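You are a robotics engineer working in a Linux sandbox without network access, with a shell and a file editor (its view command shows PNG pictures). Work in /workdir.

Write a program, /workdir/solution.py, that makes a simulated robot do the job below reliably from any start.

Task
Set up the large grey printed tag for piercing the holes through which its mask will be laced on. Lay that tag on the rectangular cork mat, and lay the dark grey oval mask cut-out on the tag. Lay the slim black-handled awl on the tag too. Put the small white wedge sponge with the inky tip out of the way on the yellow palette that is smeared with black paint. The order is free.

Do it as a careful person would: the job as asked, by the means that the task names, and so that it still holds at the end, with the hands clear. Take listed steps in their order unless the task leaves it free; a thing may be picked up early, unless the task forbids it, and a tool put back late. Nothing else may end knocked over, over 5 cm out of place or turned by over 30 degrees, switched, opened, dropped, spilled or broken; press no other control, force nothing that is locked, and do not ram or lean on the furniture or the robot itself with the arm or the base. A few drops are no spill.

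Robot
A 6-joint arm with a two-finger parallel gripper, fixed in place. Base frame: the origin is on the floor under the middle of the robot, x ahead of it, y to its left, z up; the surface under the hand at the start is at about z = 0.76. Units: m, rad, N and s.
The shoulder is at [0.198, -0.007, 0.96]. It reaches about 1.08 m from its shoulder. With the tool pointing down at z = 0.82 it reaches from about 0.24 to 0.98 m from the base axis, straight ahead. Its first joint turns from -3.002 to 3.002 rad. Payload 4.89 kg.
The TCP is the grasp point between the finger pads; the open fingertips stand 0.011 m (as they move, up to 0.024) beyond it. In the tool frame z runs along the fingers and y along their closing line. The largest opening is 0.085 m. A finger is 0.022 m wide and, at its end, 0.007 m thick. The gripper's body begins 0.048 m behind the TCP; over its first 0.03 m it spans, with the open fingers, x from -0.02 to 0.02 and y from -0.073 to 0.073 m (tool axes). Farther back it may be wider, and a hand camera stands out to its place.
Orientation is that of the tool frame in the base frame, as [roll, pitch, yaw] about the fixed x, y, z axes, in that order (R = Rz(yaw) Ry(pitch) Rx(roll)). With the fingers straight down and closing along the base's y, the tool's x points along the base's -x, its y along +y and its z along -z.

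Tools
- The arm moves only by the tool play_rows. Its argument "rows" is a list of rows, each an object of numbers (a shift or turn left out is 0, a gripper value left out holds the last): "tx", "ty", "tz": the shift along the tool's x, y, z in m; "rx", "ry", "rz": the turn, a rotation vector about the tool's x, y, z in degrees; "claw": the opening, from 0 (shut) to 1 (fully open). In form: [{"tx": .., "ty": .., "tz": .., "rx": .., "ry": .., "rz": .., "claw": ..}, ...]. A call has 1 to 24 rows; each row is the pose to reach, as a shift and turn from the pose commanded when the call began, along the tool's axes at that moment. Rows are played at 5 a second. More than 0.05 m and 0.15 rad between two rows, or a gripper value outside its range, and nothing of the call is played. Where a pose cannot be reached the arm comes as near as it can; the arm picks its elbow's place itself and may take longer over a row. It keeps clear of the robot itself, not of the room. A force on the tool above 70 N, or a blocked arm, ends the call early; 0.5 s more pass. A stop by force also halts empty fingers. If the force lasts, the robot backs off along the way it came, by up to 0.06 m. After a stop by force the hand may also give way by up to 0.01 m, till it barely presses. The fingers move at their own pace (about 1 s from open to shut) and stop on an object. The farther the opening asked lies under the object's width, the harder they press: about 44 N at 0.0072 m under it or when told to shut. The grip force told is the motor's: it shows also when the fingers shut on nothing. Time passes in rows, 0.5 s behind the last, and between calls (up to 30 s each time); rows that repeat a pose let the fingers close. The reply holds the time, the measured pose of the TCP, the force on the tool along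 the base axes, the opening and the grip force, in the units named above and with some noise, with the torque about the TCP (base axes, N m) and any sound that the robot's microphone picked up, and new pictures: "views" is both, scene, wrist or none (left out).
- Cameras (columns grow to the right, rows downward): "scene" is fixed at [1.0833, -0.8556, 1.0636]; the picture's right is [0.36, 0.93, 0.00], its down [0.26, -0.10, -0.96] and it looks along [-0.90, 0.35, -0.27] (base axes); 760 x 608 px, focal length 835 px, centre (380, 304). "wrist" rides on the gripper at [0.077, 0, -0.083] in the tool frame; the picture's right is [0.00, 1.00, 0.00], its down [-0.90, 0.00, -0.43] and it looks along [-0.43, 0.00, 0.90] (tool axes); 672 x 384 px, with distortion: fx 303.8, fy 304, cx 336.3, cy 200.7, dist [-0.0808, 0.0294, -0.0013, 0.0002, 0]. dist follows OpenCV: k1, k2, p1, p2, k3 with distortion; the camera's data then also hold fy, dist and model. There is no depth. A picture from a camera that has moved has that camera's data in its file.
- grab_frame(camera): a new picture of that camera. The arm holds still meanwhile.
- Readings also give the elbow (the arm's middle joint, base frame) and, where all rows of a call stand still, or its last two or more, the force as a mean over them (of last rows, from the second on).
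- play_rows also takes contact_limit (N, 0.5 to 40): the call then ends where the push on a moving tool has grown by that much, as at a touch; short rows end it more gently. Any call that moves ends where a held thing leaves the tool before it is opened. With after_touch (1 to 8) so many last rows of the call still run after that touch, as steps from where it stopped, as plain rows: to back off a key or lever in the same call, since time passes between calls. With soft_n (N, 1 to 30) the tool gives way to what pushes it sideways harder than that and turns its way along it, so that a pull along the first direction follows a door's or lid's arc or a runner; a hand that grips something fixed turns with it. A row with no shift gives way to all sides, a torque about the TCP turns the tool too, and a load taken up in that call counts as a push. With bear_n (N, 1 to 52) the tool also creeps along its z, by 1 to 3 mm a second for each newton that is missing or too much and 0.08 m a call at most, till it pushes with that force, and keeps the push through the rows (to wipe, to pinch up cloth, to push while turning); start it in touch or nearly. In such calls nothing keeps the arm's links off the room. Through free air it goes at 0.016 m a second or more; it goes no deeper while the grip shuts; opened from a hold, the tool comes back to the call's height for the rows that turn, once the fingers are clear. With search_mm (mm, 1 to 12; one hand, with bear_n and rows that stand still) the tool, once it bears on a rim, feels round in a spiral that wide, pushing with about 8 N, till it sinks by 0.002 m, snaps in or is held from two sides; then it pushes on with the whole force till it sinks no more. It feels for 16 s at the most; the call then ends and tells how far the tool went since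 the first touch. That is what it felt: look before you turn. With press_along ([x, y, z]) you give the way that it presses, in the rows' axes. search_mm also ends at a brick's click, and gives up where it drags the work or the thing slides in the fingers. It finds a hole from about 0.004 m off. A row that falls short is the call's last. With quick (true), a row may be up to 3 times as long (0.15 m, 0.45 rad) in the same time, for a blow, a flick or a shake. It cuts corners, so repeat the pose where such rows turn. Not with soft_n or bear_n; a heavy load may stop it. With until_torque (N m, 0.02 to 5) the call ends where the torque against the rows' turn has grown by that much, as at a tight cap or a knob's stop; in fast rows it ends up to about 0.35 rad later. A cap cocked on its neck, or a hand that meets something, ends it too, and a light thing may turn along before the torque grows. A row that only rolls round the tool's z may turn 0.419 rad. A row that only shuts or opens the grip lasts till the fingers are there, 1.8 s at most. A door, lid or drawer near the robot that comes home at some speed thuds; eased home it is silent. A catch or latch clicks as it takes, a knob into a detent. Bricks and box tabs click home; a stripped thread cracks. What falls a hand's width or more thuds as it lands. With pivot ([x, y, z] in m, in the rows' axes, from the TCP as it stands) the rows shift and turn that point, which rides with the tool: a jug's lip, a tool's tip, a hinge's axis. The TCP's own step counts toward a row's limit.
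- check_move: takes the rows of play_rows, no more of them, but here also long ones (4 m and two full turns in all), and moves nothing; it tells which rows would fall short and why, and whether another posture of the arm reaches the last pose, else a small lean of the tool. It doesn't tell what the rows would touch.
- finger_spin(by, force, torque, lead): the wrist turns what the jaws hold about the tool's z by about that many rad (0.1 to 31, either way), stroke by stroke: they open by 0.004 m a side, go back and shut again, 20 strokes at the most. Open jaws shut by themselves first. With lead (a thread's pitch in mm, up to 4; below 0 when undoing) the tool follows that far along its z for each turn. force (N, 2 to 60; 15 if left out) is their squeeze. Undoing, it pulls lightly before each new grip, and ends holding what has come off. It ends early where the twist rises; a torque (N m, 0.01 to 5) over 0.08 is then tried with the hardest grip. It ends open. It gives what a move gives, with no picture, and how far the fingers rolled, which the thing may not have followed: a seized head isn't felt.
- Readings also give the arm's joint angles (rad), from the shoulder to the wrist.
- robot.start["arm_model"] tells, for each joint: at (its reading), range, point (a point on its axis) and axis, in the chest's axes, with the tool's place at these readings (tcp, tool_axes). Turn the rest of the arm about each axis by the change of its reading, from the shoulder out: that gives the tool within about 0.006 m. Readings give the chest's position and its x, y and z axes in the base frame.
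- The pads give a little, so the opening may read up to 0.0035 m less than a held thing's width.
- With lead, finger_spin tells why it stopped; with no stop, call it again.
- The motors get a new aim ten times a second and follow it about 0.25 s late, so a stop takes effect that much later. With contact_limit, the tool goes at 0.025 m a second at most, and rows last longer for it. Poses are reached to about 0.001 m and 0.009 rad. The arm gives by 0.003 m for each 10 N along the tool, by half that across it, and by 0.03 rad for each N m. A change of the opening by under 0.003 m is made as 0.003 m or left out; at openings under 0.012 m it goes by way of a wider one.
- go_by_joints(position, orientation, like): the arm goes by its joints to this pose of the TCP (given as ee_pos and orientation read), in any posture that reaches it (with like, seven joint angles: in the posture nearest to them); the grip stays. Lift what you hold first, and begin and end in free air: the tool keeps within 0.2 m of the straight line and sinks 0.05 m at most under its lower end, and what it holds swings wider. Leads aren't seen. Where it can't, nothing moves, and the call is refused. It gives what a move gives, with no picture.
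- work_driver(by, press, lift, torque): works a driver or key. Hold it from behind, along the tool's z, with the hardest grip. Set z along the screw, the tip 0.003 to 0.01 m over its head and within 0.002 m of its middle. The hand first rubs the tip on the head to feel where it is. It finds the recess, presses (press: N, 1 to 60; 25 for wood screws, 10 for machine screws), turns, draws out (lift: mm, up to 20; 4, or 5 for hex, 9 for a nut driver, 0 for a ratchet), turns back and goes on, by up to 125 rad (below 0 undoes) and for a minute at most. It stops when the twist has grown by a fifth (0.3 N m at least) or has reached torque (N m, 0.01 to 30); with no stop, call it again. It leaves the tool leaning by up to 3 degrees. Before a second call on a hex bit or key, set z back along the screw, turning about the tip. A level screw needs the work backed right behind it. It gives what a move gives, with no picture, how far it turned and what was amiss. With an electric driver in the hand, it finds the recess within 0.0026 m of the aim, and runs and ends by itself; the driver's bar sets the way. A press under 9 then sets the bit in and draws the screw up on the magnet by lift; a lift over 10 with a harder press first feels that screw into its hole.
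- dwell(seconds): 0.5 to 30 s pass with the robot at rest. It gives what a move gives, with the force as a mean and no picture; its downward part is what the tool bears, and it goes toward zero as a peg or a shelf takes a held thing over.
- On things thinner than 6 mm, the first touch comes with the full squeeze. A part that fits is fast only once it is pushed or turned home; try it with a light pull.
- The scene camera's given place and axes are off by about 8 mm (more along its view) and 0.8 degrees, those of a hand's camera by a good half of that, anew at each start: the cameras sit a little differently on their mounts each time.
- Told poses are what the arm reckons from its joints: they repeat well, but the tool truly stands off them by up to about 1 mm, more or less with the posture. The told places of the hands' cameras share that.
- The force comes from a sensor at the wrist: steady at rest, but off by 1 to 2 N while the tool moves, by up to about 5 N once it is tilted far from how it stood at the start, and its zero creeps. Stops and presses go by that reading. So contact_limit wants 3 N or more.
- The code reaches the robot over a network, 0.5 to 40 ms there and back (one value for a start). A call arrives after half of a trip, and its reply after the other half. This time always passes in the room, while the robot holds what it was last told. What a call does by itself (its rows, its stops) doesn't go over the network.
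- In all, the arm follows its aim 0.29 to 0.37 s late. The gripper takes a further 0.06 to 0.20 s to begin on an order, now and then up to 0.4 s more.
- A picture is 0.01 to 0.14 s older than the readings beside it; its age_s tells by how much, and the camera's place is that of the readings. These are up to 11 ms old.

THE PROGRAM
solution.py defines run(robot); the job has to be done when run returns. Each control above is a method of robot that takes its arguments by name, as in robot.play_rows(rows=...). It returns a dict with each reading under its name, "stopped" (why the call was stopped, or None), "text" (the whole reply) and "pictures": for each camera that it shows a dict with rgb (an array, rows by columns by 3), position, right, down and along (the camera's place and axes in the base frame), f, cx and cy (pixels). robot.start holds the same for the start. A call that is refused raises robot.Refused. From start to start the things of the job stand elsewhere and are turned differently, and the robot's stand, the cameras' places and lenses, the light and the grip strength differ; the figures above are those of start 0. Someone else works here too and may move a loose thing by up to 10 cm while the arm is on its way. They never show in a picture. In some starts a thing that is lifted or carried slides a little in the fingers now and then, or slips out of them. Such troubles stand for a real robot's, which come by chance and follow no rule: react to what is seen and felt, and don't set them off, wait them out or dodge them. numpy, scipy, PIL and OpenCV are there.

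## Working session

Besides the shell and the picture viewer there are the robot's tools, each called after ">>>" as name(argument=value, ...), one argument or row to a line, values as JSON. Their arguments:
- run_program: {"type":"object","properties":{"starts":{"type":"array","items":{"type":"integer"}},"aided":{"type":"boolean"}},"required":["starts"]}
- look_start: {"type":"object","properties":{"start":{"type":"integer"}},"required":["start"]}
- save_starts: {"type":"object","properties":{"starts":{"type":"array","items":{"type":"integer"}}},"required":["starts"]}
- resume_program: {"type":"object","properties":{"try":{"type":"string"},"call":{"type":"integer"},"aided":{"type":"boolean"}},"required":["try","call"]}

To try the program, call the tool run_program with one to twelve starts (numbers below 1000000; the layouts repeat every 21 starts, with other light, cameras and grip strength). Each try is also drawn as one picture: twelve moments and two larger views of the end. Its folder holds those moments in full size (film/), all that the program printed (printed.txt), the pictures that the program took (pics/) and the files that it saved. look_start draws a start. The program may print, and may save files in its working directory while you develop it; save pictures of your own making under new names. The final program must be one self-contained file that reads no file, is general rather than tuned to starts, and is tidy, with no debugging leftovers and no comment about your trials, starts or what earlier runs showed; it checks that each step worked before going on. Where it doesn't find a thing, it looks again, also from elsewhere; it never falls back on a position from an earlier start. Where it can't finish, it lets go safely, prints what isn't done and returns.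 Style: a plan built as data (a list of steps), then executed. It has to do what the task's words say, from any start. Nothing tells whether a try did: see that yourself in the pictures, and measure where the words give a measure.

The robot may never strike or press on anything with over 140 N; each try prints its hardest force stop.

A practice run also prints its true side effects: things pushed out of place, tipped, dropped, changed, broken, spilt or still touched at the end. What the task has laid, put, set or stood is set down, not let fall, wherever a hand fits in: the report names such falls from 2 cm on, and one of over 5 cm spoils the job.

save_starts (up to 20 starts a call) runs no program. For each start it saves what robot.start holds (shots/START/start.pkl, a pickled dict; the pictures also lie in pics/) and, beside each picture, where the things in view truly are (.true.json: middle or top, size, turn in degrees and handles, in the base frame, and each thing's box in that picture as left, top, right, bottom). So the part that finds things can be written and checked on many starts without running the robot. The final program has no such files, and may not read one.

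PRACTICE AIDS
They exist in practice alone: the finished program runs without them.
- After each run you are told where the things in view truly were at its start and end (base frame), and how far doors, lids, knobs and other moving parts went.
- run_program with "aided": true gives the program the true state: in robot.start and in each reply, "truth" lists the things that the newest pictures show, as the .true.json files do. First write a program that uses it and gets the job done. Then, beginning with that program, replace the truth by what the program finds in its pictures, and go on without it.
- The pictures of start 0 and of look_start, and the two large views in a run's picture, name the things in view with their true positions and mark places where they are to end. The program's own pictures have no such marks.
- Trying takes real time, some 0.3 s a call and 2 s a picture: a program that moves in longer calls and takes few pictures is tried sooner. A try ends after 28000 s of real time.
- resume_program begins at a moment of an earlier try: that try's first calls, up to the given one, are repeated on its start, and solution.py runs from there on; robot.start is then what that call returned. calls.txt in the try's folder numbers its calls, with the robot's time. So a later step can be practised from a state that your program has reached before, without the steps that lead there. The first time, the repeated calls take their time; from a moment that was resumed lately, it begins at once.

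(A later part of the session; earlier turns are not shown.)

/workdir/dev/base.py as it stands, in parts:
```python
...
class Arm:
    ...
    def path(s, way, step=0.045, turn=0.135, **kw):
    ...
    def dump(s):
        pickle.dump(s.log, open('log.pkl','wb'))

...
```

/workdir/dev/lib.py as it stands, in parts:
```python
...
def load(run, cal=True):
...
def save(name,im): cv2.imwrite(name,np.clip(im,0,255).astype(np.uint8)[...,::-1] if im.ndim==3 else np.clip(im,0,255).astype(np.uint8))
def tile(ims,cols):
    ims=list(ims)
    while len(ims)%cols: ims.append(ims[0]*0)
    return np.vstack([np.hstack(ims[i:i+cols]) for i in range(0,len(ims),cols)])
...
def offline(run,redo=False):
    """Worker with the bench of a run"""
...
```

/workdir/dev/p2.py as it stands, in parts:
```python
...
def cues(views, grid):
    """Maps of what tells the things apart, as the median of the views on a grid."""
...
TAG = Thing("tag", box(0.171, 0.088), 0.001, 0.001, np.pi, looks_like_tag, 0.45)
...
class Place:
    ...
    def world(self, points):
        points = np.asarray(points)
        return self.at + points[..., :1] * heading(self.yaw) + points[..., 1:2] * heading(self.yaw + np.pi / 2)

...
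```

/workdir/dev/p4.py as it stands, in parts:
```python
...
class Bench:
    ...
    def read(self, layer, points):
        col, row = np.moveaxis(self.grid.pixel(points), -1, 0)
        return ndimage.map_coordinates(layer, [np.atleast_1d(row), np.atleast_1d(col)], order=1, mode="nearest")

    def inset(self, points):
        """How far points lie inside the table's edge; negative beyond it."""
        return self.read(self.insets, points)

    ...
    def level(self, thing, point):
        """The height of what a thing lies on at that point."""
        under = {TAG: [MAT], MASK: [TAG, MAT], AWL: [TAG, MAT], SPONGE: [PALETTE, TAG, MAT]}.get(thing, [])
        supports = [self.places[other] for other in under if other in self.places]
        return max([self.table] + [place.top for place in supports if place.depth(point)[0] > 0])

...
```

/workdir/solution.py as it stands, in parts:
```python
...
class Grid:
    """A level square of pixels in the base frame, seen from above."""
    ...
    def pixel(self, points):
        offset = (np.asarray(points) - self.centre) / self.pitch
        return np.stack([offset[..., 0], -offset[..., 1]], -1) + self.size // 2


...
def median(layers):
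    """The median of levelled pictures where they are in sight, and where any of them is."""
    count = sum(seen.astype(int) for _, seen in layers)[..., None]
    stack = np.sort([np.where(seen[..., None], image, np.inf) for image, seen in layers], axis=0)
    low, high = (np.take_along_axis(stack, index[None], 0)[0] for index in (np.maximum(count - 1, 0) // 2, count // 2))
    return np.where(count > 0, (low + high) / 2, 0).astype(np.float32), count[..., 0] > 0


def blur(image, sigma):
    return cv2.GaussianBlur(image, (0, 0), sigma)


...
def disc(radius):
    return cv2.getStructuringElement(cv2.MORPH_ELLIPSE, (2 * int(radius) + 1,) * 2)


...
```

View /workdir/runs/017_start15/film.png

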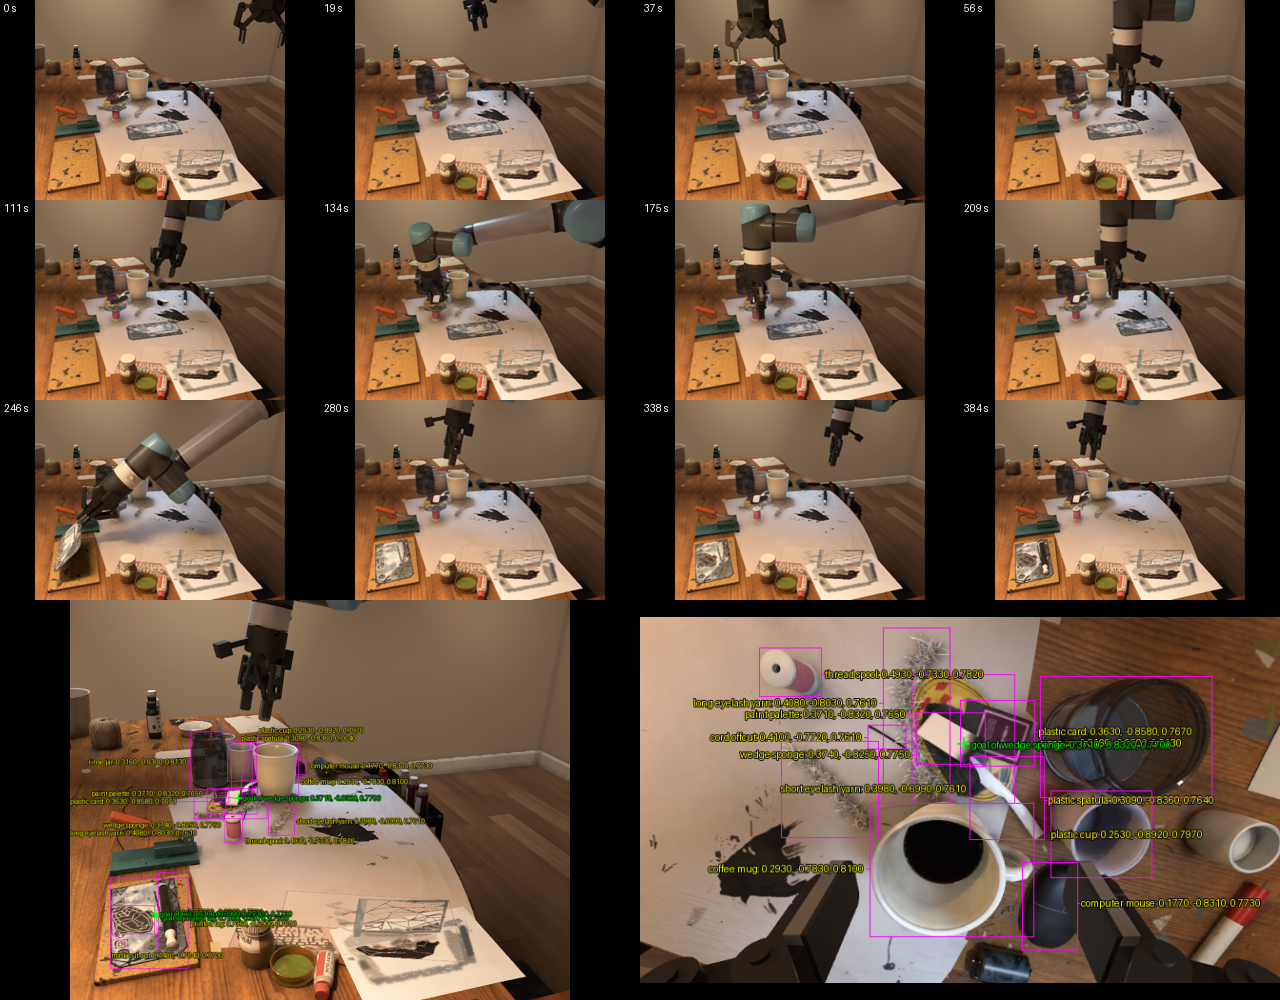

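>>> run_program(
  starts=[3,8,9,12,19,20],
  aided=true,
)

```text
start 3: the program ran to its end; ended at 390 s after 149 calls; force stops 0; side effects: none; picture: runs/018_start3/film.png
truly, at the start (base frame, m): printed tag middle [0.42, -0.517, 0.761], turned -137.0 degrees; cork piercing mat top [0.665, -0.615, 0.768], turned -135.0 degrees; mask cut-out middle [0.424, -0.665, 0.804], turned -135.0 degrees; awl middle [0.161, -0.486, 0.767], turned 72.0 degrees; wedge sponge middle [0.23, -0.588, 0.767]; paint palette middle [0.3, -0.761, 0.765], turned -135.0 degrees; painted sheet middle [0.537, -0.284, 0.76], its own corners [[0.517, -0.165, 0.76], [0.418, -0.264, 0.76], [0.558, -0.404, 0.761], [0.657, -0.305, 0.76]], 100% lying open; leaf stencil middle [0.52, -0.366, 0.761], its own corners [[0.53, -0.233, 0.761], [0.413, -0.285, 0.761], [0.509, -0.499, 0.76], [0.626, -0.447, 0.761]], 100% lying open; elastic offcut middle [0.607, -0.367, 0.761]; small glue bottle middle [0.639, -0.368, 0.768], turned -66.0 degrees; lid middle [0.648, -0.454, 0.818], turned 15.0 degrees; brick stencil middle [0.598, -0.444, 0.76], its own corners [[0.597, -0.37, 0.76], [0.546, -0.391, 0.76], [0.598, -0.519, 0.76], [0.649, -0.498, 0.76]], 100% lying open; shallow paint pot middle [0.645, -0.405, 0.768], turned -135.0 degrees; medium jar middle [0.648, -0.454, 0.79], turned 15.0 degrees; gel plate middle [0.735, -0.212, 0.766], turned -135.0 degrees; thread spool middle [0.424, -0.665, 0.782], turned -135.0 degrees
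truly, at the end (base frame, m): printed tag middle [0.667, -0.617, 0.769], turned -41.0 degrees; cork piercing mat top [0.665, -0.615, 0.768], turned -135.0 degrees; mask cut-out middle [0.675, -0.632, 0.77], turned 154.0 degrees; awl middle [0.653, -0.59, 0.776], turned 49.0 degrees; wedge sponge middle [0.303, -0.751, 0.775]; paint palette middle [0.3, -0.761, 0.765], turned -135.0 degrees; coffee mug middle [0.223, -0.712, 0.81], turned -127.0 degrees; plastic spatula middle [0.238, -0.765, 0.764], turned -135.0 degrees; plastic cup middle [0.183, -0.821, 0.797], turned -135.0 degrees; plastic card middle [0.292, -0.788, 0.767], turned -135.0 degrees; rinse jar middle [0.245, -0.859, 0.813], turned -135.0 degrees; long eyelash yarn middle [0.338, -0.733, 0.761]; cord offcut middle [0.339, -0.701, 0.761]; short eyelash yarn middle [0.327, -0.628, 0.761]; computer mouse middle [0.106, -0.76, 0.773], turned -135.0 degrees; thread spool middle [0.422, -0.662, 0.782], turned -135.0 degrees
truly, parts that move: rubber roller turns from 0 (shut) to 360 (open) degrees: -0 at the start, -0 to -0 on the way, -0 at the end; punch pin slides from 0 (shut) to 6 (open) mm: -0 at the start, -0 to -0 on the way, -0 at the end; punch lever turns from 0 (shut) to 24 (open) degrees: -0 at the start, -0 to -0 on the way, -0 at the end

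start 8: the program ran to its end; ended at 421 s after 153 calls; force stops 0; side effects: leaf stencil was pushed out of place; picture: runs/018_start8/film.png
truly, at the start (base frame, m): printed tag middle [0.491, -0.517, 0.761], turned -137.0 degrees; cork piercing mat top [0.736, -0.615, 0.768], turned -135.0 degrees; mask cut-out middle [0.495, -0.665, 0.804], turned -135.0 degrees; awl middle [0.257, -0.443, 0.767], turned 60.0 degrees; wedge sponge middle [0.301, -0.588, 0.767]; paint palette middle [0.371, -0.761, 0.765], turned -135.0 degrees; coffee mug middle [0.293, -0.712, 0.81], turned -127.0 degrees; rubber roller middle [0.144, -0.679, 0.777], turned to -0.0 degrees (shut 0.0, open 360.0); ink roller middle [0.112, -0.647, 0.77], turned -135.0 degrees; computer mouse middle [0.177, -0.76, 0.773], turned -135.0 degrees; short eyelash yarn middle [0.398, -0.628, 0.761]; plastic spatula middle [0.309, -0.765, 0.764], turned -135.0 degrees; plastic cup middle [0.253, -0.821, 0.797], turned -135.0 degrees; cord offcut middle [0.41, -0.701, 0.761]; long eyelash yarn middle [0.408, -0.733, 0.761]; plastic card middle [0.363, -0.788, 0.767], turned -135.0 degrees
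truly, at the end (base frame, m): printed tag middle [0.727, -0.624, 0.769], turned 124.0 degrees; cork piercing mat top [0.736, -0.615, 0.768], turned -135.0 degrees; mask cut-out middle [0.495, -0.665, 0.804], turned -135.0 degrees; awl middle [0.257, -0.443, 0.767], turned 60.0 degrees; wedge sponge middle [0.373, -0.752, 0.775]; paint palette middle [0.371, -0.761, 0.765], turned -135.0 degrees; long eyelash yarn middle [0.408, -0.733, 0.761]; plastic card middle [0.363, -0.788, 0.767], turned -135.0 degrees; cord offcut middle [0.41, -0.701, 0.761]; coffee mug middle [0.293, -0.712, 0.81], turned -127.0 degrees; thread spool middle [0.495, -0.665, 0.782], turned -135.0 degrees; rinse jar middle [0.316, -0.859, 0.813], turned -135.0 degrees; plastic spatula middle [0.309, -0.765, 0.764], turned -135.0 degrees; punch lever middle [0.62, -0.733, 0.826], turned to -0.0 degrees (shut 0.0, open 24.0); short eyelash yarn middle [0.398, -0.628, 0.761]; punch pin middle [0.585, -0.698, 0.787], slid to -0.0 (shut 0.0, open 0.006)
truly, parts that move: rubber roller turns from 0 (shut) to 360 (open) degrees: -0 at the start, -0 to -0 on the way, -0 at the end; punch lever turns from 0 (shut) to 24 (open) degrees: -0 at the start, -0 to -0 on the way, -0 at the end; punch pin slides from 0 (shut) to 6 (open) mm: -0 at the start, -0 to -0 on the way, -0 at the end
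Not done: lay the tag on the mat (it sticks out by 0.005 m).
Not done: lay the mask on the tag (its support is not in place).
Not done: lay the awl on the tag (its support is not in place).

start 9: the program ran to its end; ended at 404 s after 148 calls; force stops 0; side effects: print sheet was pushed out of place; leaf stencil was pushed out of place; picture: runs/018_start9/film.png
truly, at the start (base frame, m): printed tag middle [0.526, -0.482, 0.761], turned -137.0 degrees; cork piercing mat top [0.771, -0.58, 0.768], turned -135.0 degrees; mask cut-out middle [0.53, -0.629, 0.804], turned -135.0 degrees; awl middle [0.361, -0.45, 0.767], turned 112.0 degrees; wedge sponge middle [0.336, -0.553, 0.767]; paint palette middle [0.406, -0.725, 0.765], turned -135.0 degrees; painted sheet middle [0.644, -0.249, 0.76], its own corners [[0.623, -0.129, 0.76], [0.524, -0.228, 0.76], [0.664, -0.368, 0.761], [0.763, -0.269, 0.76]], 100% lying open; leaf stencil middle [0.626, -0.331, 0.761], its own corners [[0.636, -0.197, 0.761], [0.519, -0.25, 0.761], [0.615, -0.464, 0.76], [0.732, -0.412, 0.761]], 100% lying open; elastic offcut middle [0.713, -0.331, 0.761]; small glue bottle middle [0.745, -0.332, 0.768], turned -66.0 degrees; gel plate middle [0.841, -0.177, 0.766], turned -135.0 degrees; shallow paint pot middle [0.751, -0.37, 0.768], turned -135.0 degrees; lid middle [0.754, -0.419, 0.818], turned 15.0 degrees; brick stencil middle [0.704, -0.409, 0.76], its own corners [[0.704, -0.335, 0.76], [0.653, -0.355, 0.76], [0.704, -0.483, 0.76], [0.755, -0.463, 0.76]], 100% lying open; rubber stamp middle [0.884, -0.035, 0.799], turned -45.0 degrees
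truly, at the end (base frame, m): printed tag middle [0.762, -0.59, 0.769], turned 124.0 degrees; cork piercing mat top [0.772, -0.581, 0.768], turned -135.0 degrees; mask cut-out middle [0.53, -0.629, 0.804], turned -135.0 degrees; awl middle [0.361, -0.45, 0.767], turned 112.0 degrees; wedge sponge middle [0.402, -0.716, 0.775]; paint palette middle [0.406, -0.725, 0.765], turned -135.0 degrees; long eyelash yarn middle [0.444, -0.697, 0.761]; plastic card middle [0.398, -0.752, 0.767], turned -135.0 degrees; cord offcut middle [0.445, -0.666, 0.761]; rinse jar middle [0.351, -0.823, 0.813], turned -135.0 degrees; coffee mug middle [0.329, -0.677, 0.81], turned -127.0 degrees; thread spool middle [0.53, -0.629, 0.782], turned -135.0 degrees; plastic spatula middle [0.345, -0.73, 0.764], turned -135.0 degrees; black lacing cord middle [0.562, -0.838, 0.761]; punch lever middle [0.656, -0.698, 0.826], turned to -0.0 degrees (shut 0.0, open 24.0); plastic cup middle [0.289, -0.786, 0.797], turned -135.0 degrees
truly, parts that move: rubber roller turns from 0 (shut) to 360 (open) degrees: -0 at the start, -0 to -0 on the way, -0 at the end; punch pin slides from 0 (shut) to 6 (open) mm: -0 at the start, -0 to -0 on the way, -0 at the end; punch lever turns from 0 (shut) to 24 (open) degrees: -0 at the start, -0 to -0 on the way, -0 at the end
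Not done: lay the tag on the mat (it sticks out by 0.007 m).
Not done: lay the mask on the tag (its support is not in place).
Not done: lay the awl on the tag (its support is not in place).

start 12: the program ran to its end; ended at 339 s after 134 calls; force stops 0; side effects: none; picture: runs/018_start12/film.png
truly, at the start (base frame, m): printed tag middle [0.42, -0.517, 0.761], turned -137.0 degrees; cork piercing mat top [0.665, -0.615, 0.768], turned -135.0 degrees; mask cut-out middle [0.424, -0.665, 0.804], turned -135.0 degrees; awl middle [0.272, -0.498, 0.767], turned 114.0 degrees; wedge sponge middle [0.23, -0.588, 0.767]; paint palette middle [0.3, -0.761, 0.765], turned -135.0 degrees; leaf stencil middle [0.52, -0.366, 0.761], its own corners [[0.53, -0.233, 0.761], [0.413, -0.285, 0.761], [0.509, -0.499, 0.76], [0.626, -0.447, 0.761]], 100% lying open; short eyelash yarn middle [0.327, -0.628, 0.761]; painted sheet middle [0.537, -0.284, 0.76], its own corners [[0.517, -0.165, 0.76], [0.418, -0.264, 0.76], [0.558, -0.404, 0.761], [0.657, -0.305, 0.76]], 100% lying open; thread spool middle [0.424, -0.665, 0.782], turned -135.0 degrees; coffee mug middle [0.223, -0.712, 0.81], turned -127.0 degrees; brick stencil middle [0.598, -0.444, 0.76], its own corners [[0.597, -0.37, 0.76], [0.546, -0.391, 0.76], [0.598, -0.519, 0.76], [0.649, -0.498, 0.76]], 100% lying open; elastic offcut middle [0.607, -0.367, 0.761]; cord offcut middle [0.339, -0.701, 0.761]; lid middle [0.648, -0.454, 0.818], turned 15.0 degrees; small glue bottle middle [0.639, -0.368, 0.768], turned -66.0 degrees
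truly, at the end (base frame, m): printed tag middle [0.666, -0.619, 0.769], turned -41.0 degrees; cork piercing mat top [0.665, -0.616, 0.768], turned -135.0 degrees; mask cut-out middle [0.675, -0.633, 0.77], turned 155.0 degrees; awl middle [0.651, -0.591, 0.776], turned 49.0 degrees; wedge sponge middle [0.295, -0.752, 0.775]; paint palette middle [0.3, -0.761, 0.765], turned -135.0 degrees; coffee mug middle [0.223, -0.712, 0.81], turned -127.0 degrees; plastic spatula middle [0.238, -0.765, 0.764], turned -135.0 degrees; plastic cup middle [0.183, -0.821, 0.797], turned -135.0 degrees; rinse jar middle [0.245, -0.859, 0.813], turned -135.0 degrees; plastic card middle [0.292, -0.788, 0.767], turned -135.0 degrees; long eyelash yarn middle [0.338, -0.733, 0.761]; cord offcut middle [0.339, -0.701, 0.761]; short eyelash yarn middle [0.327, -0.628, 0.761]; computer mouse middle [0.106, -0.76, 0.773], turned -135.0 degrees; thread spool middle [0.422, -0.662, 0.782], turned -135.0 degrees
truly, parts that move: rubber roller turns from 0 (shut) to 360 (open) degrees: -0 at the start, -0 to -0 on the way, -0 at the end; punch lever turns from 0 (shut) to 24 (open) degrees: -0 at the start, -0 to -0 on the way, -0 at the end

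start 19: the program ran to its end; ended at 613 s after 260 calls; force stops 0; side effects: leaf stencil was pushed out of place; picture: runs/018_start19/film.png
truly, at the start (base frame, m): printed tag middle [0.42, -0.517, 0.761], turned -137.0 degrees; cork piercing mat top [0.665, -0.615, 0.768], turned -135.0 degrees; mask cut-out middle [0.424, -0.665, 0.804], turned -135.0 degrees; awl middle [0.226, -0.472, 0.767], turned 124.0 degrees; wedge sponge middle [0.23, -0.588, 0.767]; paint palette middle [0.3, -0.761, 0.765], turned -135.0 degrees; painted sheet middle [0.537, -0.284, 0.76], its own corners [[0.517, -0.165, 0.76], [0.418, -0.264, 0.76], [0.558, -0.404, 0.761], [0.657, -0.305, 0.76]], 100% lying open; leaf stencil middle [0.52, -0.366, 0.761], its own corners [[0.53, -0.233, 0.761], [0.413, -0.285, 0.761], [0.509, -0.499, 0.76], [0.626, -0.447, 0.761]], 100% lying open; small glue bottle middle [0.639, -0.368, 0.768], turned -66.0 degrees; brick stencil middle [0.598, -0.444, 0.76], its own corners [[0.597, -0.37, 0.76], [0.546, -0.391, 0.76], [0.598, -0.519, 0.76], [0.649, -0.498, 0.76]], 100% lying open; lid middle [0.648, -0.454, 0.818], turned 15.0 degrees; shallow paint pot middle [0.645, -0.405, 0.768], turned -135.0 degrees; medium jar middle [0.648, -0.454, 0.79], turned 15.0 degrees; gel plate middle [0.735, -0.212, 0.766], turned -135.0 degrees; short eyelash yarn middle [0.327, -0.628, 0.761]
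truly, at the end (base frame, m): printed tag middle [0.65, -0.626, 0.769], turned 102.0 degrees; cork piercing mat top [0.665, -0.616, 0.768], turned -135.0 degrees; mask cut-out middle [0.424, -0.665, 0.804], turned -135.0 degrees; awl middle [0.226, -0.472, 0.767], turned 124.0 degrees; wedge sponge middle [0.301, -0.751, 0.775]; paint palette middle [0.3, -0.761, 0.765], turned -135.0 degrees; long eyelash yarn middle [0.338, -0.733, 0.761]; plastic card middle [0.292, -0.788, 0.767], turned -135.0 degrees; coffee mug middle [0.223, -0.712, 0.81], turned -127.0 degrees; cord offcut middle [0.339, -0.701, 0.761]; rinse jar middle [0.245, -0.859, 0.813], turned -135.0 degrees; thread spool middle [0.424, -0.665, 0.782], turned -135.0 degrees; plastic spatula middle [0.238, -0.765, 0.764], turned -135.0 degrees; black lacing cord middle [0.456, -0.873, 0.761]; punch lever middle [0.55, -0.733, 0.826], turned to -0.0 degrees (shut 0.0, open 24.0); plastic cup middle [0.183, -0.821, 0.797], turned -135.0 degrees
truly, parts that move: rubber roller turns from 0 (shut) to 360 (open) degrees: -0 at the start, -0 to -0 on the way, -0 at the end; punch lever turns from 0 (shut) to 24 (open) degrees: -0 at the start, -0 to -0 on the way, -0 at the end; punch pin slides from 0 (shut) to 6 (open) mm: -0 at the start, -0 to -0 on the way, -0 at the end
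Not done: lay the tag on the mat (the mat is nowhere to be seen).
Not done: lay the mask on the tag (its support is not in place).
Not done: lay the awl on the tag (its support is not in place).

start 20: the program ran to its end; ended at 429 s after 165 calls; force stops 0; side effects: none; picture: runs/018_start20/film.png
truly, at the start (base frame, m): printed tag middle [0.42, -0.446, 0.761], turned -137.0 degrees; cork piercing mat top [0.665, -0.544, 0.768], turned -135.0 degrees; mask cut-out middle [0.424, -0.594, 0.804], turned -135.0 degrees; awl middle [0.221, -0.393, 0.767], turned -68.0 degrees; wedge sponge middle [0.23, -0.517, 0.767]; paint palette middle [0.3, -0.69, 0.765], turned -135.0 degrees; painted sheet middle [0.537, -0.213, 0.76], its own corners [[0.517, -0.094, 0.76], [0.418, -0.193, 0.76], [0.558, -0.333, 0.761], [0.657, -0.234, 0.76]], 100% lying open; leaf stencil middle [0.52, -0.295, 0.761], its own corners [[0.53, -0.162, 0.761], [0.413, -0.214, 0.761], [0.509, -0.429, 0.76], [0.626, -0.376, 0.761]], 100% lying open; elastic offcut middle [0.607, -0.296, 0.761]; small glue bottle middle [0.639, -0.297, 0.768], turned -66.0 degrees; gel plate middle [0.735, -0.141, 0.766], turned -135.0 degrees; shallow paint pot middle [0.645, -0.335, 0.768], turned -135.0 degrees; lid middle [0.648, -0.383, 0.818], turned 15.0 degrees; brick stencil middle [0.598, -0.374, 0.76], its own corners [[0.597, -0.299, 0.76], [0.546, -0.32, 0.76], [0.598, -0.448, 0.76], [0.649, -0.427, 0.76]], 100% lying open; medium jar middle [0.648, -0.383, 0.79], turned 15.0 degrees; rubber stamp middle [0.778, 0.0, 0.799], turned -45.0 degrees
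truly, at the end (base frame, m): printed tag middle [0.666, -0.545, 0.769], turned -41.0 degrees; cork piercing mat top [0.665, -0.545, 0.768], turned -135.0 degrees; mask cut-out middle [0.671, -0.558, 0.77], turned 125.0 degrees; awl middle [0.65, -0.518, 0.776], turned 50.0 degrees; wedge sponge middle [0.294, -0.683, 0.775]; paint palette middle [0.3, -0.69, 0.765], turned -135.0 degrees; coffee mug middle [0.223, -0.641, 0.81], turned -127.0 degrees; plastic spatula middle [0.239, -0.695, 0.764], turned -135.0 degrees; plastic cup middle [0.183, -0.75, 0.797], turned -135.0 degrees; rinse jar middle [0.245, -0.788, 0.813], turned -135.0 degrees; plastic card middle [0.292, -0.717, 0.767], turned -135.0 degrees; long eyelash yarn middle [0.338, -0.662, 0.761]; cord offcut middle [0.339, -0.63, 0.761]; short eyelash yarn middle [0.327, -0.558, 0.761]; computer mouse middle [0.106, -0.69, 0.773], turned -135.0 degrees; thread spool middle [0.422, -0.591, 0.782], turned -135.0 degrees
truly, parts that move: rubber roller turns from 0 (shut) to 360 (open) degrees: -0 at the start, -0 to -0 on the way, -0 at the end; punch lever turns from 0 (shut) to 24 (open) degrees: -0 at the start, -0 to -0 on the way, -0 at the end
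```

```bash
cd /workdir && cat > dev/sum.sh <<'E'
#!/bin/bash
# brief logs
for d in /workdir/runs/$1*; do echo "### $d"; grep -v -E '^  pic|push F|^  survey|^  spot|^over |^travel' $d/out.txt | sed 's/np.float64//g; s/  */ /g' | cut -c1-150; done
E
chmod +x dev/sum.sh; dev/sum.sh 018_start8; dev/sum.sh 018_start9 | head -30; dev/sum.sh 018_start19 | head -40; grep -h -E 'slides|moved.*awl' runs/018_start{3,12,20}/out.txt
```

```text
### /workdir/runs/018_start8
table 0.7593 [ 0.0011 -0.0046 0.0069 -0.0013 0.0076 -0.0062]
== lay the sponge on the palette t=59.6
plan sponge room 0.0140 cost 0.0060 grip cost 0.0048
confirm sponge 0.89
took sponge 0.0161 1.0
touch dz 0.0004 [0.0, 0.5, 0.8]
 [moved call 55] wedge sponge [ 0.301 -0.588 0.767] -> [ 0.373 -0.752 0.775] None None
overhang sponge -0.0206
== lay the tag on the mat t=129.4
slides cost 4.0 [(403, 0.06), (133, (0.195))]
confirm tag 0.97
 [moved call 71] printed tag [ 0.491 -0.517 0.761] -> [ 0.537 -0.476 0.761] -145.0 0
 [moved call 71] leaf stencil [ 0.59 -0.366 0.761] -> [ 0.596 -0.363 0.761] None None
slides cost 2.2 [(125, (0.195))]
 [moved call 75] shallow paint pot [ 0.716 -0.405 0.768] -> [ 0.724 -0.4 0.768] -137.0 0
confirm tag 0.97
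 [moved call 83] printed tag [ 0.537 -0.476 0.761] -> [ 0.482 -0.396 0.761] -145.0 0
slides cost 1.7 [(125, (0.095))]
confirm tag 0.94
 [moved call 96] printed tag [ 0.482 -0.396 0.761] -> [ 0.427 -0.318 0.761] -145.0 0
plan tag room -0.0022 cost 0.0033 bite 395 0.066 -1 lay -45
confirm tag 0.4
took tag 0.0012 27.4
touch dz -0.0013 [-1.8, -0.5, 0.4]
 [moved call 115] printed tag [ 0.427 -0.318 0.761] -> [ 0.713 -0.607 0.769] 104.0 0
 [moved call 115] lid [ 0.718 -0.454 0.818] -> [ 0.73 -0.458 0.818] 14.0 0
 [moved call 115] medium jar [ 0.718 -0.454 0.79 ] -> [ 0.73 -0.458 0.79 ] 14.0 0
 [moved call 115] leaf stencil [ 0.596 -0.363 0.761] -> [ 0.595 -0.474 0.76 ] None None
overhang tag 0.0475
 [moved call 125] printed tag [ 0.713 -0.607 0.769] -> [ 0.729 -0.626 0.769] 117.0 0
overhang tag 0.0151
 [moved call 131] printed tag [ 0.729 -0.626 0.769] -> [ 0.724 -0.622 0.769] 121.0 0
overhang tag 0.0109
 [moved call 137] printed tag [ 0.724 -0.622 0.769] -> [ 0.728 -0.625 0.769] 123.0 0
overhang tag 0.0054
overhang tag 0.0047
TROUBLE the hand cannot get at the tag's rim
overhang tag 0.0047
TROUBLE the hand cannot get at the tag's rim
overhang tag 0.0047
== lay the mask on the tag t=413.1
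== lay the awl on the tag t=413.1
== lay the sponge on the palette t=413.1
overhang sponge -0.0214
== lay the tag on the mat t=421.2
== lay the mask on the tag t=421.2
== lay the awl on the tag t=421.2
### /workdir/runs/018_start9
table 0.7602 [ 0.0014 -0.0011 0.0091 0.0036 -0.011 0.0085]
== lay the sponge on the palette t=61.3
plan sponge room 0.0140 cost 0.0048 grip cost 0.0048
confirm sponge 0.94
took sponge 0.0164 1.1
touch dz 0.0003 [-1.1, -1.8, 1.1]
 [moved call 56] wedge sponge [ 0.336 -0.553 0.767] -> [ 0.402 -0.716 0.775] None None
overhang sponge -0.0219
== lay the tag on the mat t=132.1
slides cost 3.9 [(403, 0.06), (133, (0.195))]
confirm tag 0.9
 [moved call 72] printed tag [ 0.526 -0.482 0.761] -> [ 0.574 -0.44 0.761] -147.0 0
 [moved call 72] leaf stencil [ 0.626 -0.331 0.761] -> [ 0.631 -0.329 0.761] None None
slides cost 2.3 [(123, (0.19))]
 [moved call 76] shallow paint pot [ 0.751 -0.37 0.768] -> [ 0.76 -0.365 0.768] -136.0 0
confirm tag 0.93
 [moved call 84] printed tag [ 0.574 -0.44 0.761] -> [ 0.522 -0.36 0.761] -147.0 0
slides cost 1.7 [(123, (0.095))]
confirm tag 0.95
 [moved call 96] printed tag [ 0.522 -0.36 0.761] -> [ 0.471 -0.28 0.761] -147.0 0
plan tag room -0.0020 cost 0.0033 bite 393 0.066 -1 lay -45
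confirm tag 0.64
took tag 0.0012 17.8
touch dz -0.0014 [1.9, 2.2, -0.2]
 [moved call 114] printed tag [ 0.471 -0.28 0.761] -> [ 0.747 -0.572 0.769] 106.0 0
 [moved call 114] shallow paint pot [ 0.76 -0.365 0.768] -> [ 0.769 -0.358 0.768] -138.0 0
 [moved call 114] leaf stencil [ 0.631 -0.329 0.761] -> [ 0.617 -0.411 0.761] None None
 [moved call 114] small glue bottle [ 0.745 -0.332 0.768] -> [ 0.745 -0.328 0.768] 113.0 90
overhang tag 0.0479
### /workdir/runs/018_start19
table 0.7599 [ 0.0053 -0.0007 -0.0009 0.0059 -0.0035 0.0063]
== lay the sponge on the palette t=61.9
plan sponge room 0.0140 cost 0.0057 grip cost 0.0045
confirm sponge 0.79
took sponge 0.0152 1.2
touch dz 0.0003 [-0.5, -0.7, 1.8]
 [moved call 56] wedge sponge [ 0.23 -0.588 0.767] -> [ 0.301 -0.751 0.775] None None
overhang sponge -0.0169
== lay the tag on the mat t=133.9
slides cost 4.3 [(403, 0.06), (133, (0.195))]
confirm tag 0.9
 [moved call 72] printed tag [ 0.42 -0.517 0.761] -> [ 0.467 -0.475 0.761] -146.0 0
 [moved call 72] leaf stencil [ 0.52 -0.366 0.761] -> [ 0.525 -0.364 0.761] None None
slides cost 2.7 [(123, (0.19))]
 [moved call 76] shallow paint pot [ 0.645 -0.405 0.768] -> [ 0.653 -0.401 0.768] -136.0 0
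confirm tag 0.96
 [moved call 84] printed tag [ 0.467 -0.475 0.761] -> [ 0.415 -0.395 0.761] -147.0 0
slides cost 1.9 [(123, (0.095))]
confirm tag 0.96
 [moved call 96] printed tag [ 0.415 -0.395 0.761] -> [ 0.363 -0.314 0.761] -147.0 0
plan tag room -0.0014 cost 0.0033 bite 393 0.066 -1 lay -45
confirm tag 0.62
took tag 0.0011 31.5
touch dz -0.0075 [0.4, -1.5, -1.5]
 [moved call 115] printed tag [ 0.363 -0.314 0.761] -> [ 0.631 -0.594 0.769] 86.0 0
 [moved call 115] leaf stencil [ 0.525 -0.364 0.761] -> [ 0.517 -0.469 0.76 ] None None
 [moved call 115] shallow paint pot [ 0.653 -0.401 0.768] -> [ 0.658 -0.398 0.768] -135.0 0
overhang tag 0.0784
 [moved call 123] printed tag [ 0.631 -0.594 0.769] -> [ 0.65 -0.626 0.769] 102.0 0
TROUBLE the mat is nowhere to be seen
TROUBLE there is no free way for the hand
TROUBLE there is no free way for the hand
TROUBLE there is no free way for the hand
TROUBLE the mat is nowhere to be seen
== lay the mask on the tag t=609.3
== lay the awl on the tag t=609.3
== lay the sponge on the palette t=609.3
overhang sponge -0.0168
== lay the tag on the mat t=613.4
slides cost 4.2 [(403, 0.06), (133, np.float64(0.195))]
slides cost 2.9 [(136, np.float64(0.15))]
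slides cost 2.4 [(136, np.float64(0.075))]
     [moved call 147] awl [ 0.161 -0.486  0.767] -> [ 0.653 -0.59   0.776] 49.0 9
slides cost 4.2 [(133, np.float64(0.205))]
slides cost 3.7 [(133, np.float64(0.105))]
     [moved call 132] awl [ 0.272 -0.498  0.767] -> [ 0.651 -0.591  0.776] 49.0 27
slides cost 4.2 [(403, 0.03), (133, np.float64(0.2))]
slides cost 3.0 [(133, np.float64(0.2))]
slides cost 2.5 [(133, np.float64(0.1))]
     [moved call 143] awl [ 0.221 -0.393  0.767] -> [ 0.417 -0.449  0.767] -16.0 10
     [moved call 163] awl [ 0.417 -0.449  0.767] -> [ 0.65  -0.518  0.776] 50.0 9
```

View /workdir/runs/018_start9/film.png

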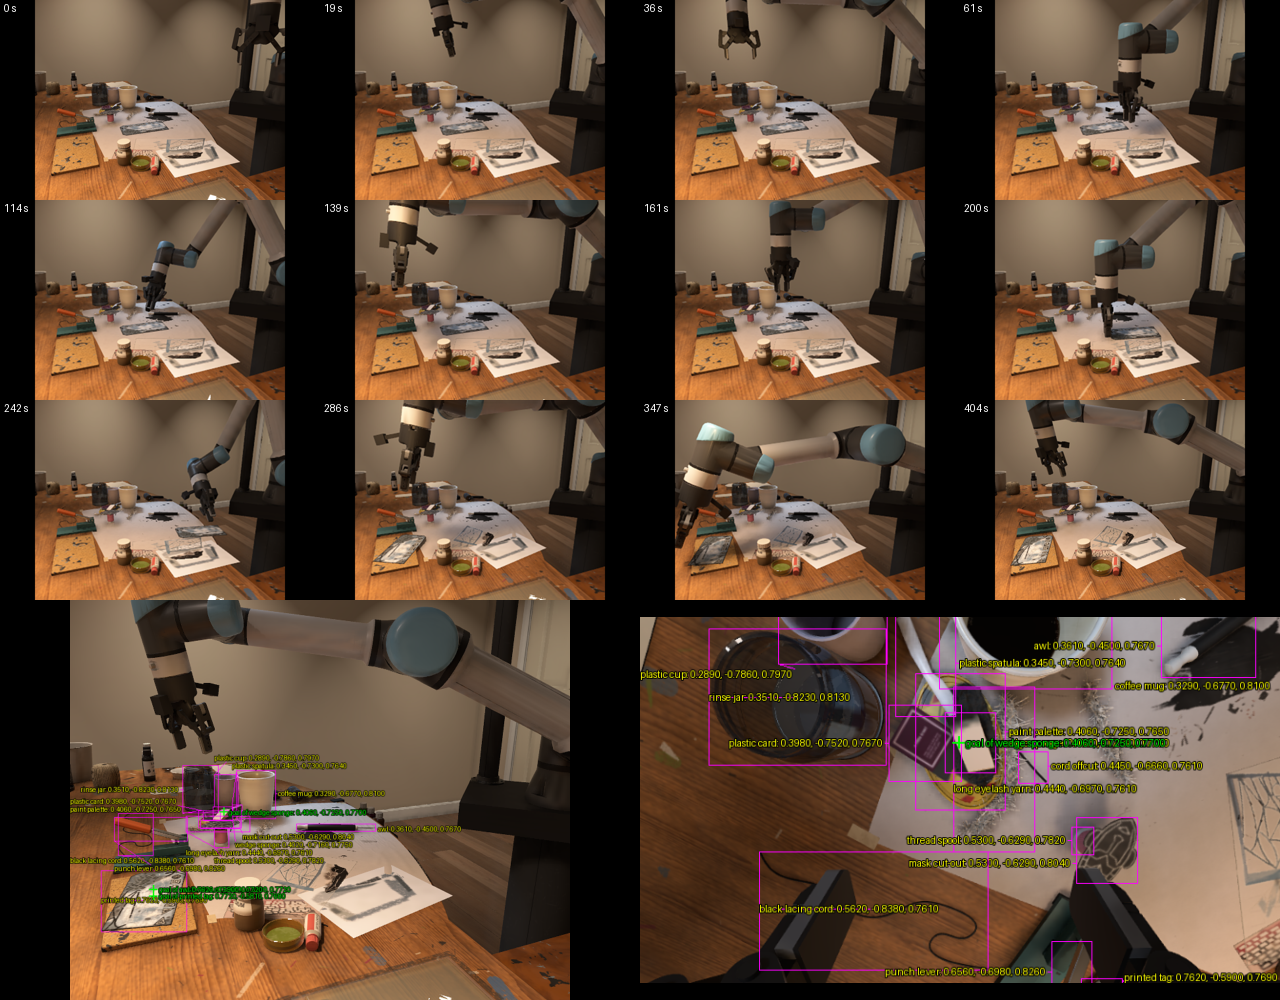

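```bash
cd /workdir && dev/sum.sh 018_start20 | sed -n '8,40p'; grep -E 'spot awl|survey awl' runs/018_start20/out.txt;  cat > /tmp/t2.py <<'E'
exec(open('/workdir/dev/lib.py').read())
out=[]
for r in ('018_start9','018_start19'):
    w,L,V=offline(r); b=w.bench
    g=Grid(b.places[TAG].at+[0,0.06,0],0.3,0.001)
    rgb=median([v.level(g) for v in V])[0]
    m=b.read(b.marks,g.world(*np.meshgrid(np.arange(g.size),np.arange(g.size))))
    out+=[rgb*1.3,np.dstack([m*255]*3)]
save('/tmp/b.png',tile(out,2))
E
python3 /tmp/t2.py >/dev/null
```

```text
 [moved call 54] wedge sponge [ 0.23 -0.517 0.767] -> [ 0.294 -0.683 0.775] None None
overhang sponge -0.023
== lay the tag on the mat t=127.5
slides cost 4.2 [(403, 0.03), (133, (0.2))]
confirm tag 0.93
 [moved call 69] printed tag [ 0.42 -0.446 0.761] -> [ 0.441 -0.425 0.761] -136.0 0
slides cost 3.0 [(133, (0.2))]
confirm tag 0.87
 [moved call 81] printed tag [ 0.441 -0.425 0.761] -> [ 0.373 -0.353 0.761] -136.0 0
slides cost 2.5 [(133, (0.1))]
confirm tag 0.92
 [moved call 93] printed tag [ 0.373 -0.353 0.761] -> [ 0.304 -0.282 0.761] -136.0 0
plan tag room 0.0140 cost 0.0033 bite 223 -0.066 -1 lay -45
confirm tag 0.55
took tag 0.0013 35.5
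touch dz 0.0001 [-4.2, 1.3, -1.7]
 [moved call 108] printed tag [ 0.304 -0.282 0.761] -> [ 0.667 -0.545 0.769] -41.0 0
overhang tag -0.0058
== lay the mask on the tag t=266.9
plan mask room 0.0132 cost 0.0134 bite 317 0 1 lay -145
confirm mask 0.68
took mask 0.0007 35.9
touch dz 0.0008 [-4.9, -0.1, 0.4]
 [moved call 130] mask cut-out [ 0.424 -0.594 0.804] -> [ 0.671 -0.558 0.77 ] 125.0 0
overhang mask -0.0186
== lay the awl on the tag t=331.2
plan awl room 0.0140 cost 0.0068 grip cost 0.0000
confirm awl 0.81
took awl 0.0139 42.4
 STOP call 139 stopped in row 12: the held thing left the tool; the commanded pose is now the measured one
TROUBLE stopped in row 12: the held thing left the tool; the commanded pose is now the measured one
 [moved call 143] awl [ 0.221 -0.393 0.767] -> [ 0.417 -0.449 0.767] -16.0 10
plan awl room 0.0140 cost 0.0060 grip cost 0.0000
  survey awl 0.89 [ 0.217  -0.3835  0.7605] -68 err 10mm
  spot awl 0.73 [ 0.2169 -0.3835  0.7605] -68 err 10mm
  spot awl 0.73 [ 0.2168 -0.3836  0.7605] -68 err 10mm
  spot awl 0.74 [ 0.2167 -0.3837  0.7605] -68 err 10mm
  spot awl 0.72 [ 0.2166 -0.3838  0.7605] -68 err 10mm
  spot awl 0.74 [ 0.4067 -0.4474  0.7605] -16 err 10mm
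  spot awl 0.62 [ 0.6432 -0.5258  0.7695] 51 err 10mm
  spot awl 0.62 [ 0.6432 -0.5258  0.7695] 51 err 10mm
```

View /tmp/b.png

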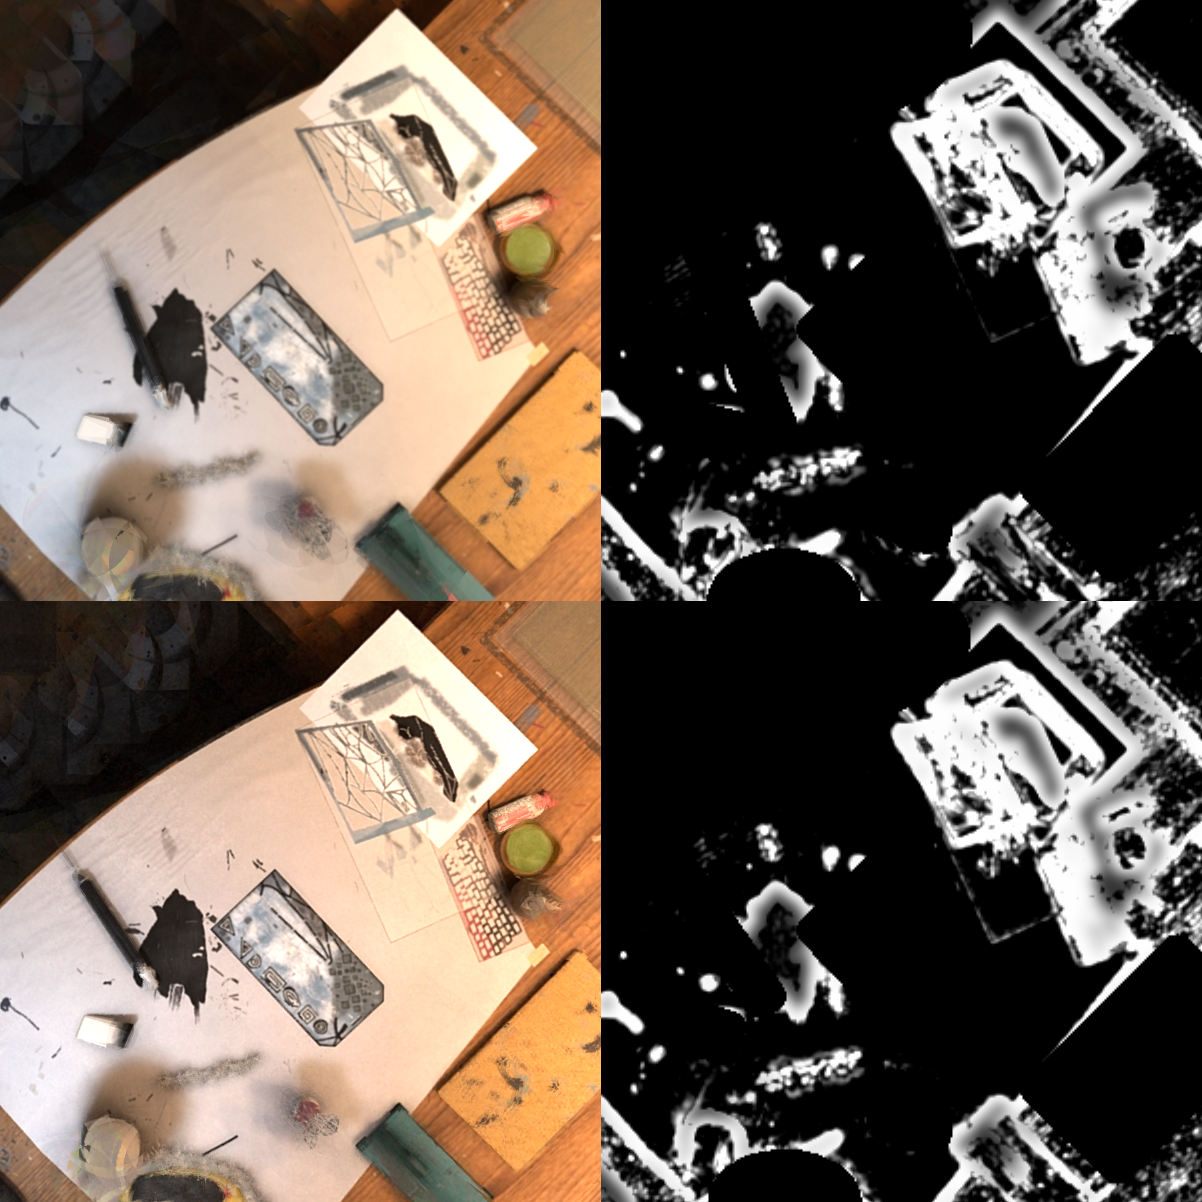

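```bash
cd /workdir && ls dev; grep -l -i -E 'drag|bear_n' dev/* runs/00*/printed.txt runs/00*/out.txt 2>/dev/null; for d in runs/00[1-7]*; do echo $d $(wc -l < $d/calls.txt); head -c 400 $d/printed.txt; done; sed -n '58,75p' runs/018_start12/calls.txt
```

```text
aided.py
base.py
lib.py
ortho.py
p0.py
p1.py
p2.py
p3.py
p4.py
p5.py
p6.py
p7.py
sheet.py
sum.sh
tail.py
runs/004_start0/printed.txt
runs/005_start0/printed.txt
runs/003_start0 20
[{'name': 'printed tag', 'centre': [0.42, -0.517, 0.761], 'size': [0.088, 0.171, 0.001], 'yaw': -137.0, 'tilt': 0, 'foot_top_z': [0.76, 0.761]}, {'name': 'cork piercing mat', 'top': [0.665, -0.615, 0.768], 'size': [0.2, 0.114], 'yaw': -135.0}, {'name': 'mask cut-out', 'centre': [0.424, -0.665, 0.804], 'size': [0.051, 0.076, 0.001], 'yaw': -135.0, 'tilt': 0, 'foot_top_z': [0.803, 0.804]}, {'name': runs/004_start0 16
[-0.68199836  0.7313537   0.        ]
above pos [ 0.434  -0.5313  0.7934] err [0.4 0.3 0.5] F [-0.1, -0.2, 0.2] w 0.0449 0.0 q [-1.164, 0.63, 0.0, 1.693, 2.32, 1.573, -0.342] | ([0.42, -0.517, 0.761], -137.0, 0) 
STOP time_s: 7.5
ee_pos: [0.4338, -0.5319, 0.783]
orientation: [-3.142, -0.004, 2.32]
contact_force: [-0.4, 0.1, 0.8]
moment: [-0.03, -0.1, 0.0]
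opening: 0.0449
finger_force: 0.0
joint anruns/005_start0 35
STOP time_s: 8.1
ee_pos: [0.4341, -0.5315, 0.7833]
orientation: [-3.138, 0.0, 2.323]
contact_force: [-0.4, 0.0, 0.5]
moment: [0.01, -0.1, 0.01]
opening: 0.0452
finger_force: 0.3
joint angles: [-1.164, 0.646, 0.0, 1.7, 2.347, 1.574, -0.346]
elbow: [0.1679, -0.232, 1.2992]
joints allow a turn about the tool's z of: [3.316, -2.618]
chest position: [0.0001, -0.0001, 0.96]
chest axes: [[1.0, 0.0, 0.0],runs/006_start0 27
STOP time_s: 7.1
ee_pos: [0.4201, -0.5168, 0.783]
orientation: [-3.142, 0.0, 2.321]
contact_force: [-0.1, 0.2, 1.0]
moment: [-0.03, -0.05, 0.01]
opening: 0.0449
finger_force: 0.0
joint angles: [-1.176, 0.611, 0.0, 1.766, 2.377, 1.571, -0.356]
elbow: [0.1599, -0.223, 1.3081]
joints allow a turn about the tool's z of: [3.316, -2.618]
chest position: [0.0001, -0.0001, 0.96]
chest axes: [[1.0, 0.0, 0.runs/006_start4 27
STOP time_s: 7.2
ee_pos: [0.4198, -0.517, 0.7834]
orientation: [-3.14, 0.002, 2.323]
contact_force: [1.0, 0.4, 0.3]
moment: [-0.04, 0.13, 0.0]
opening: 0.0448
finger_force: 0.3
joint angles: [-1.176, 0.611, 0.0, 1.766, 2.379, 1.571, -0.358]
elbow: [0.16, -0.2221, 1.3078]
joints allow a turn about the tool's z of: [3.316, -2.618]
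chest position: [-0.0001, 0.0001, 0.96]
chest axes: [[1.0, 0.0, 0.0],runs/007_start4 60
STOP stopped in row 5: the force on the tool changed by as much as was aske
0.0005 1 0.7836 [0.3, 0.1, 0.3] slip [-2.9  3.5] [0.5, -0.3, 3.2] -137.0 0.0352 0.7835
STOP stopped in row 5: the force on the tool changed by as much as was aske
0.0005 -1 0.7834 [0.8, 0.6, 1.2] slip [ 3.4 -2.9] [-0.4, -0.2, -0.1] -137.0 0.0349 0.7835
STOP stopped in row 5: the force on the tool changed by as much as was 58 137.2 s grab_frame
59 143.2 s play_rows
60 143.3 s grab_frame
61 147.7 s play_rows
62 147.8 s grab_frame
63 157.5 s play_rows
64 157.5 s grab_frame
65 159.0 s play_rows
66 161.0 s play_rows
67 163.4 s play_rows
68 165.9 s play_rows
69 168.3 s play_rows
70 169.6 s play_rows
71 173.1 s play_rows
72 173.1 s grab_frame
73 184.4 s play_rows
74 184.4 s grab_frame
75 185.9 s play_rows
```

```bash
cd /workdir && grep -h -E 'drag|bear' runs/004_start0/printed.txt runs/005_start0/printed.txt | cut -c1-330 | head -14
```

```text
drag pos [ 0.3665 -0.4595  0.7831] err [ 0.2 -0.   0.1] F [1.4, -1.1, 8.2] w 0.0449 0.9 q [-1.227, 0.483, 0.0, 2.005, 2.491, 1.571, -0.405] | ([0.363, -0.457, 0.761], -136.0, 0) 
drag pos [ 0.2998 -0.3876  0.7829] err [ 0.8 -0.5 -0.2] F [2.0, -2.6, 6.8] w 0.0449 0.8 q [-1.316, 0.326, 0.0, 2.283, 2.613, 1.571, -0.494] | ([0.303, -0.392, 0.761], -136.0, 0) 
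drag pos [ 0.2984 -0.3865  0.783 ] err [ 0.7 -1.3 -0.3] F [2.3, -1.6, 7.1] w 0.0455 0.7 q [-1.318, 0.325, 0.0, 2.29, 2.62, 1.571, -0.499] | ([0.299, -0.388, 0.761], -134.0, 0) 
```

```bash
cd /workdir && cat > /tmp/t5.py <<'E'
exec(open('/workdir/dev/lib.py').read())
out=[]
for r in ('018_start9','018_start19','018_start8','018_start3','018_start12','018_start20'):
    w,L,V=offline(r); b=w.bench
    g=Grid(b.places[TAG].at+[-0.03,0.03,0],0.3,0.002)
    if not os.path.exists(f'/tmp/{r}.pkl'): pickle.dump(cues(V,g),open(f'/tmp/{r}.pkl','wb'))
    maps=pickle.load(open(f'/tmp/{r}.pkl','rb'))
    ins=b.inset(g.world(*np.meshgrid(np.arange(g.size),np.arange(g.size))))
    L_=maps['light']
    fine=blur(np.abs(blur(L_,0.6)-blur(L_,1.6)),0.8)
    st=np.zeros(L_.shape,np.uint8)
    for p in b.places.values(): cv2.fillPoly(st,[np.rint(g.pixel(p.outline)).astype(np.int32)],1)
    paint=cv2.dilate(cv2.morphologyEx((maps['dark']>0.5).astype(np.uint8),cv2.MORPH_OPEN,disc(5)),disc(12))
    m=((fine>0.0055)&(ins>0.015)&(cv2.dilate(st,disc(7))==0)&(paint==0)).astype(np.uint8)
    lab=ndimage.label(cv2.dilate(m,disc(1)),np.ones((3,3)))[0]
    big=m*(np.bincount(lab.ravel())[lab]>250)
    f=cv2.morphologyEx(big.astype(np.uint8),cv2.MORPH_CLOSE,disc(20))
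    out+=[np.dstack([np.clip(fine/0.012,0,1)*255]*3),np.dstack([f*200,m*255,L_*30])]
save('/tmp/b.png',tile(out,4))
E
python3 /tmp/t5.py >/dev/null
```

```text
(no output)
```

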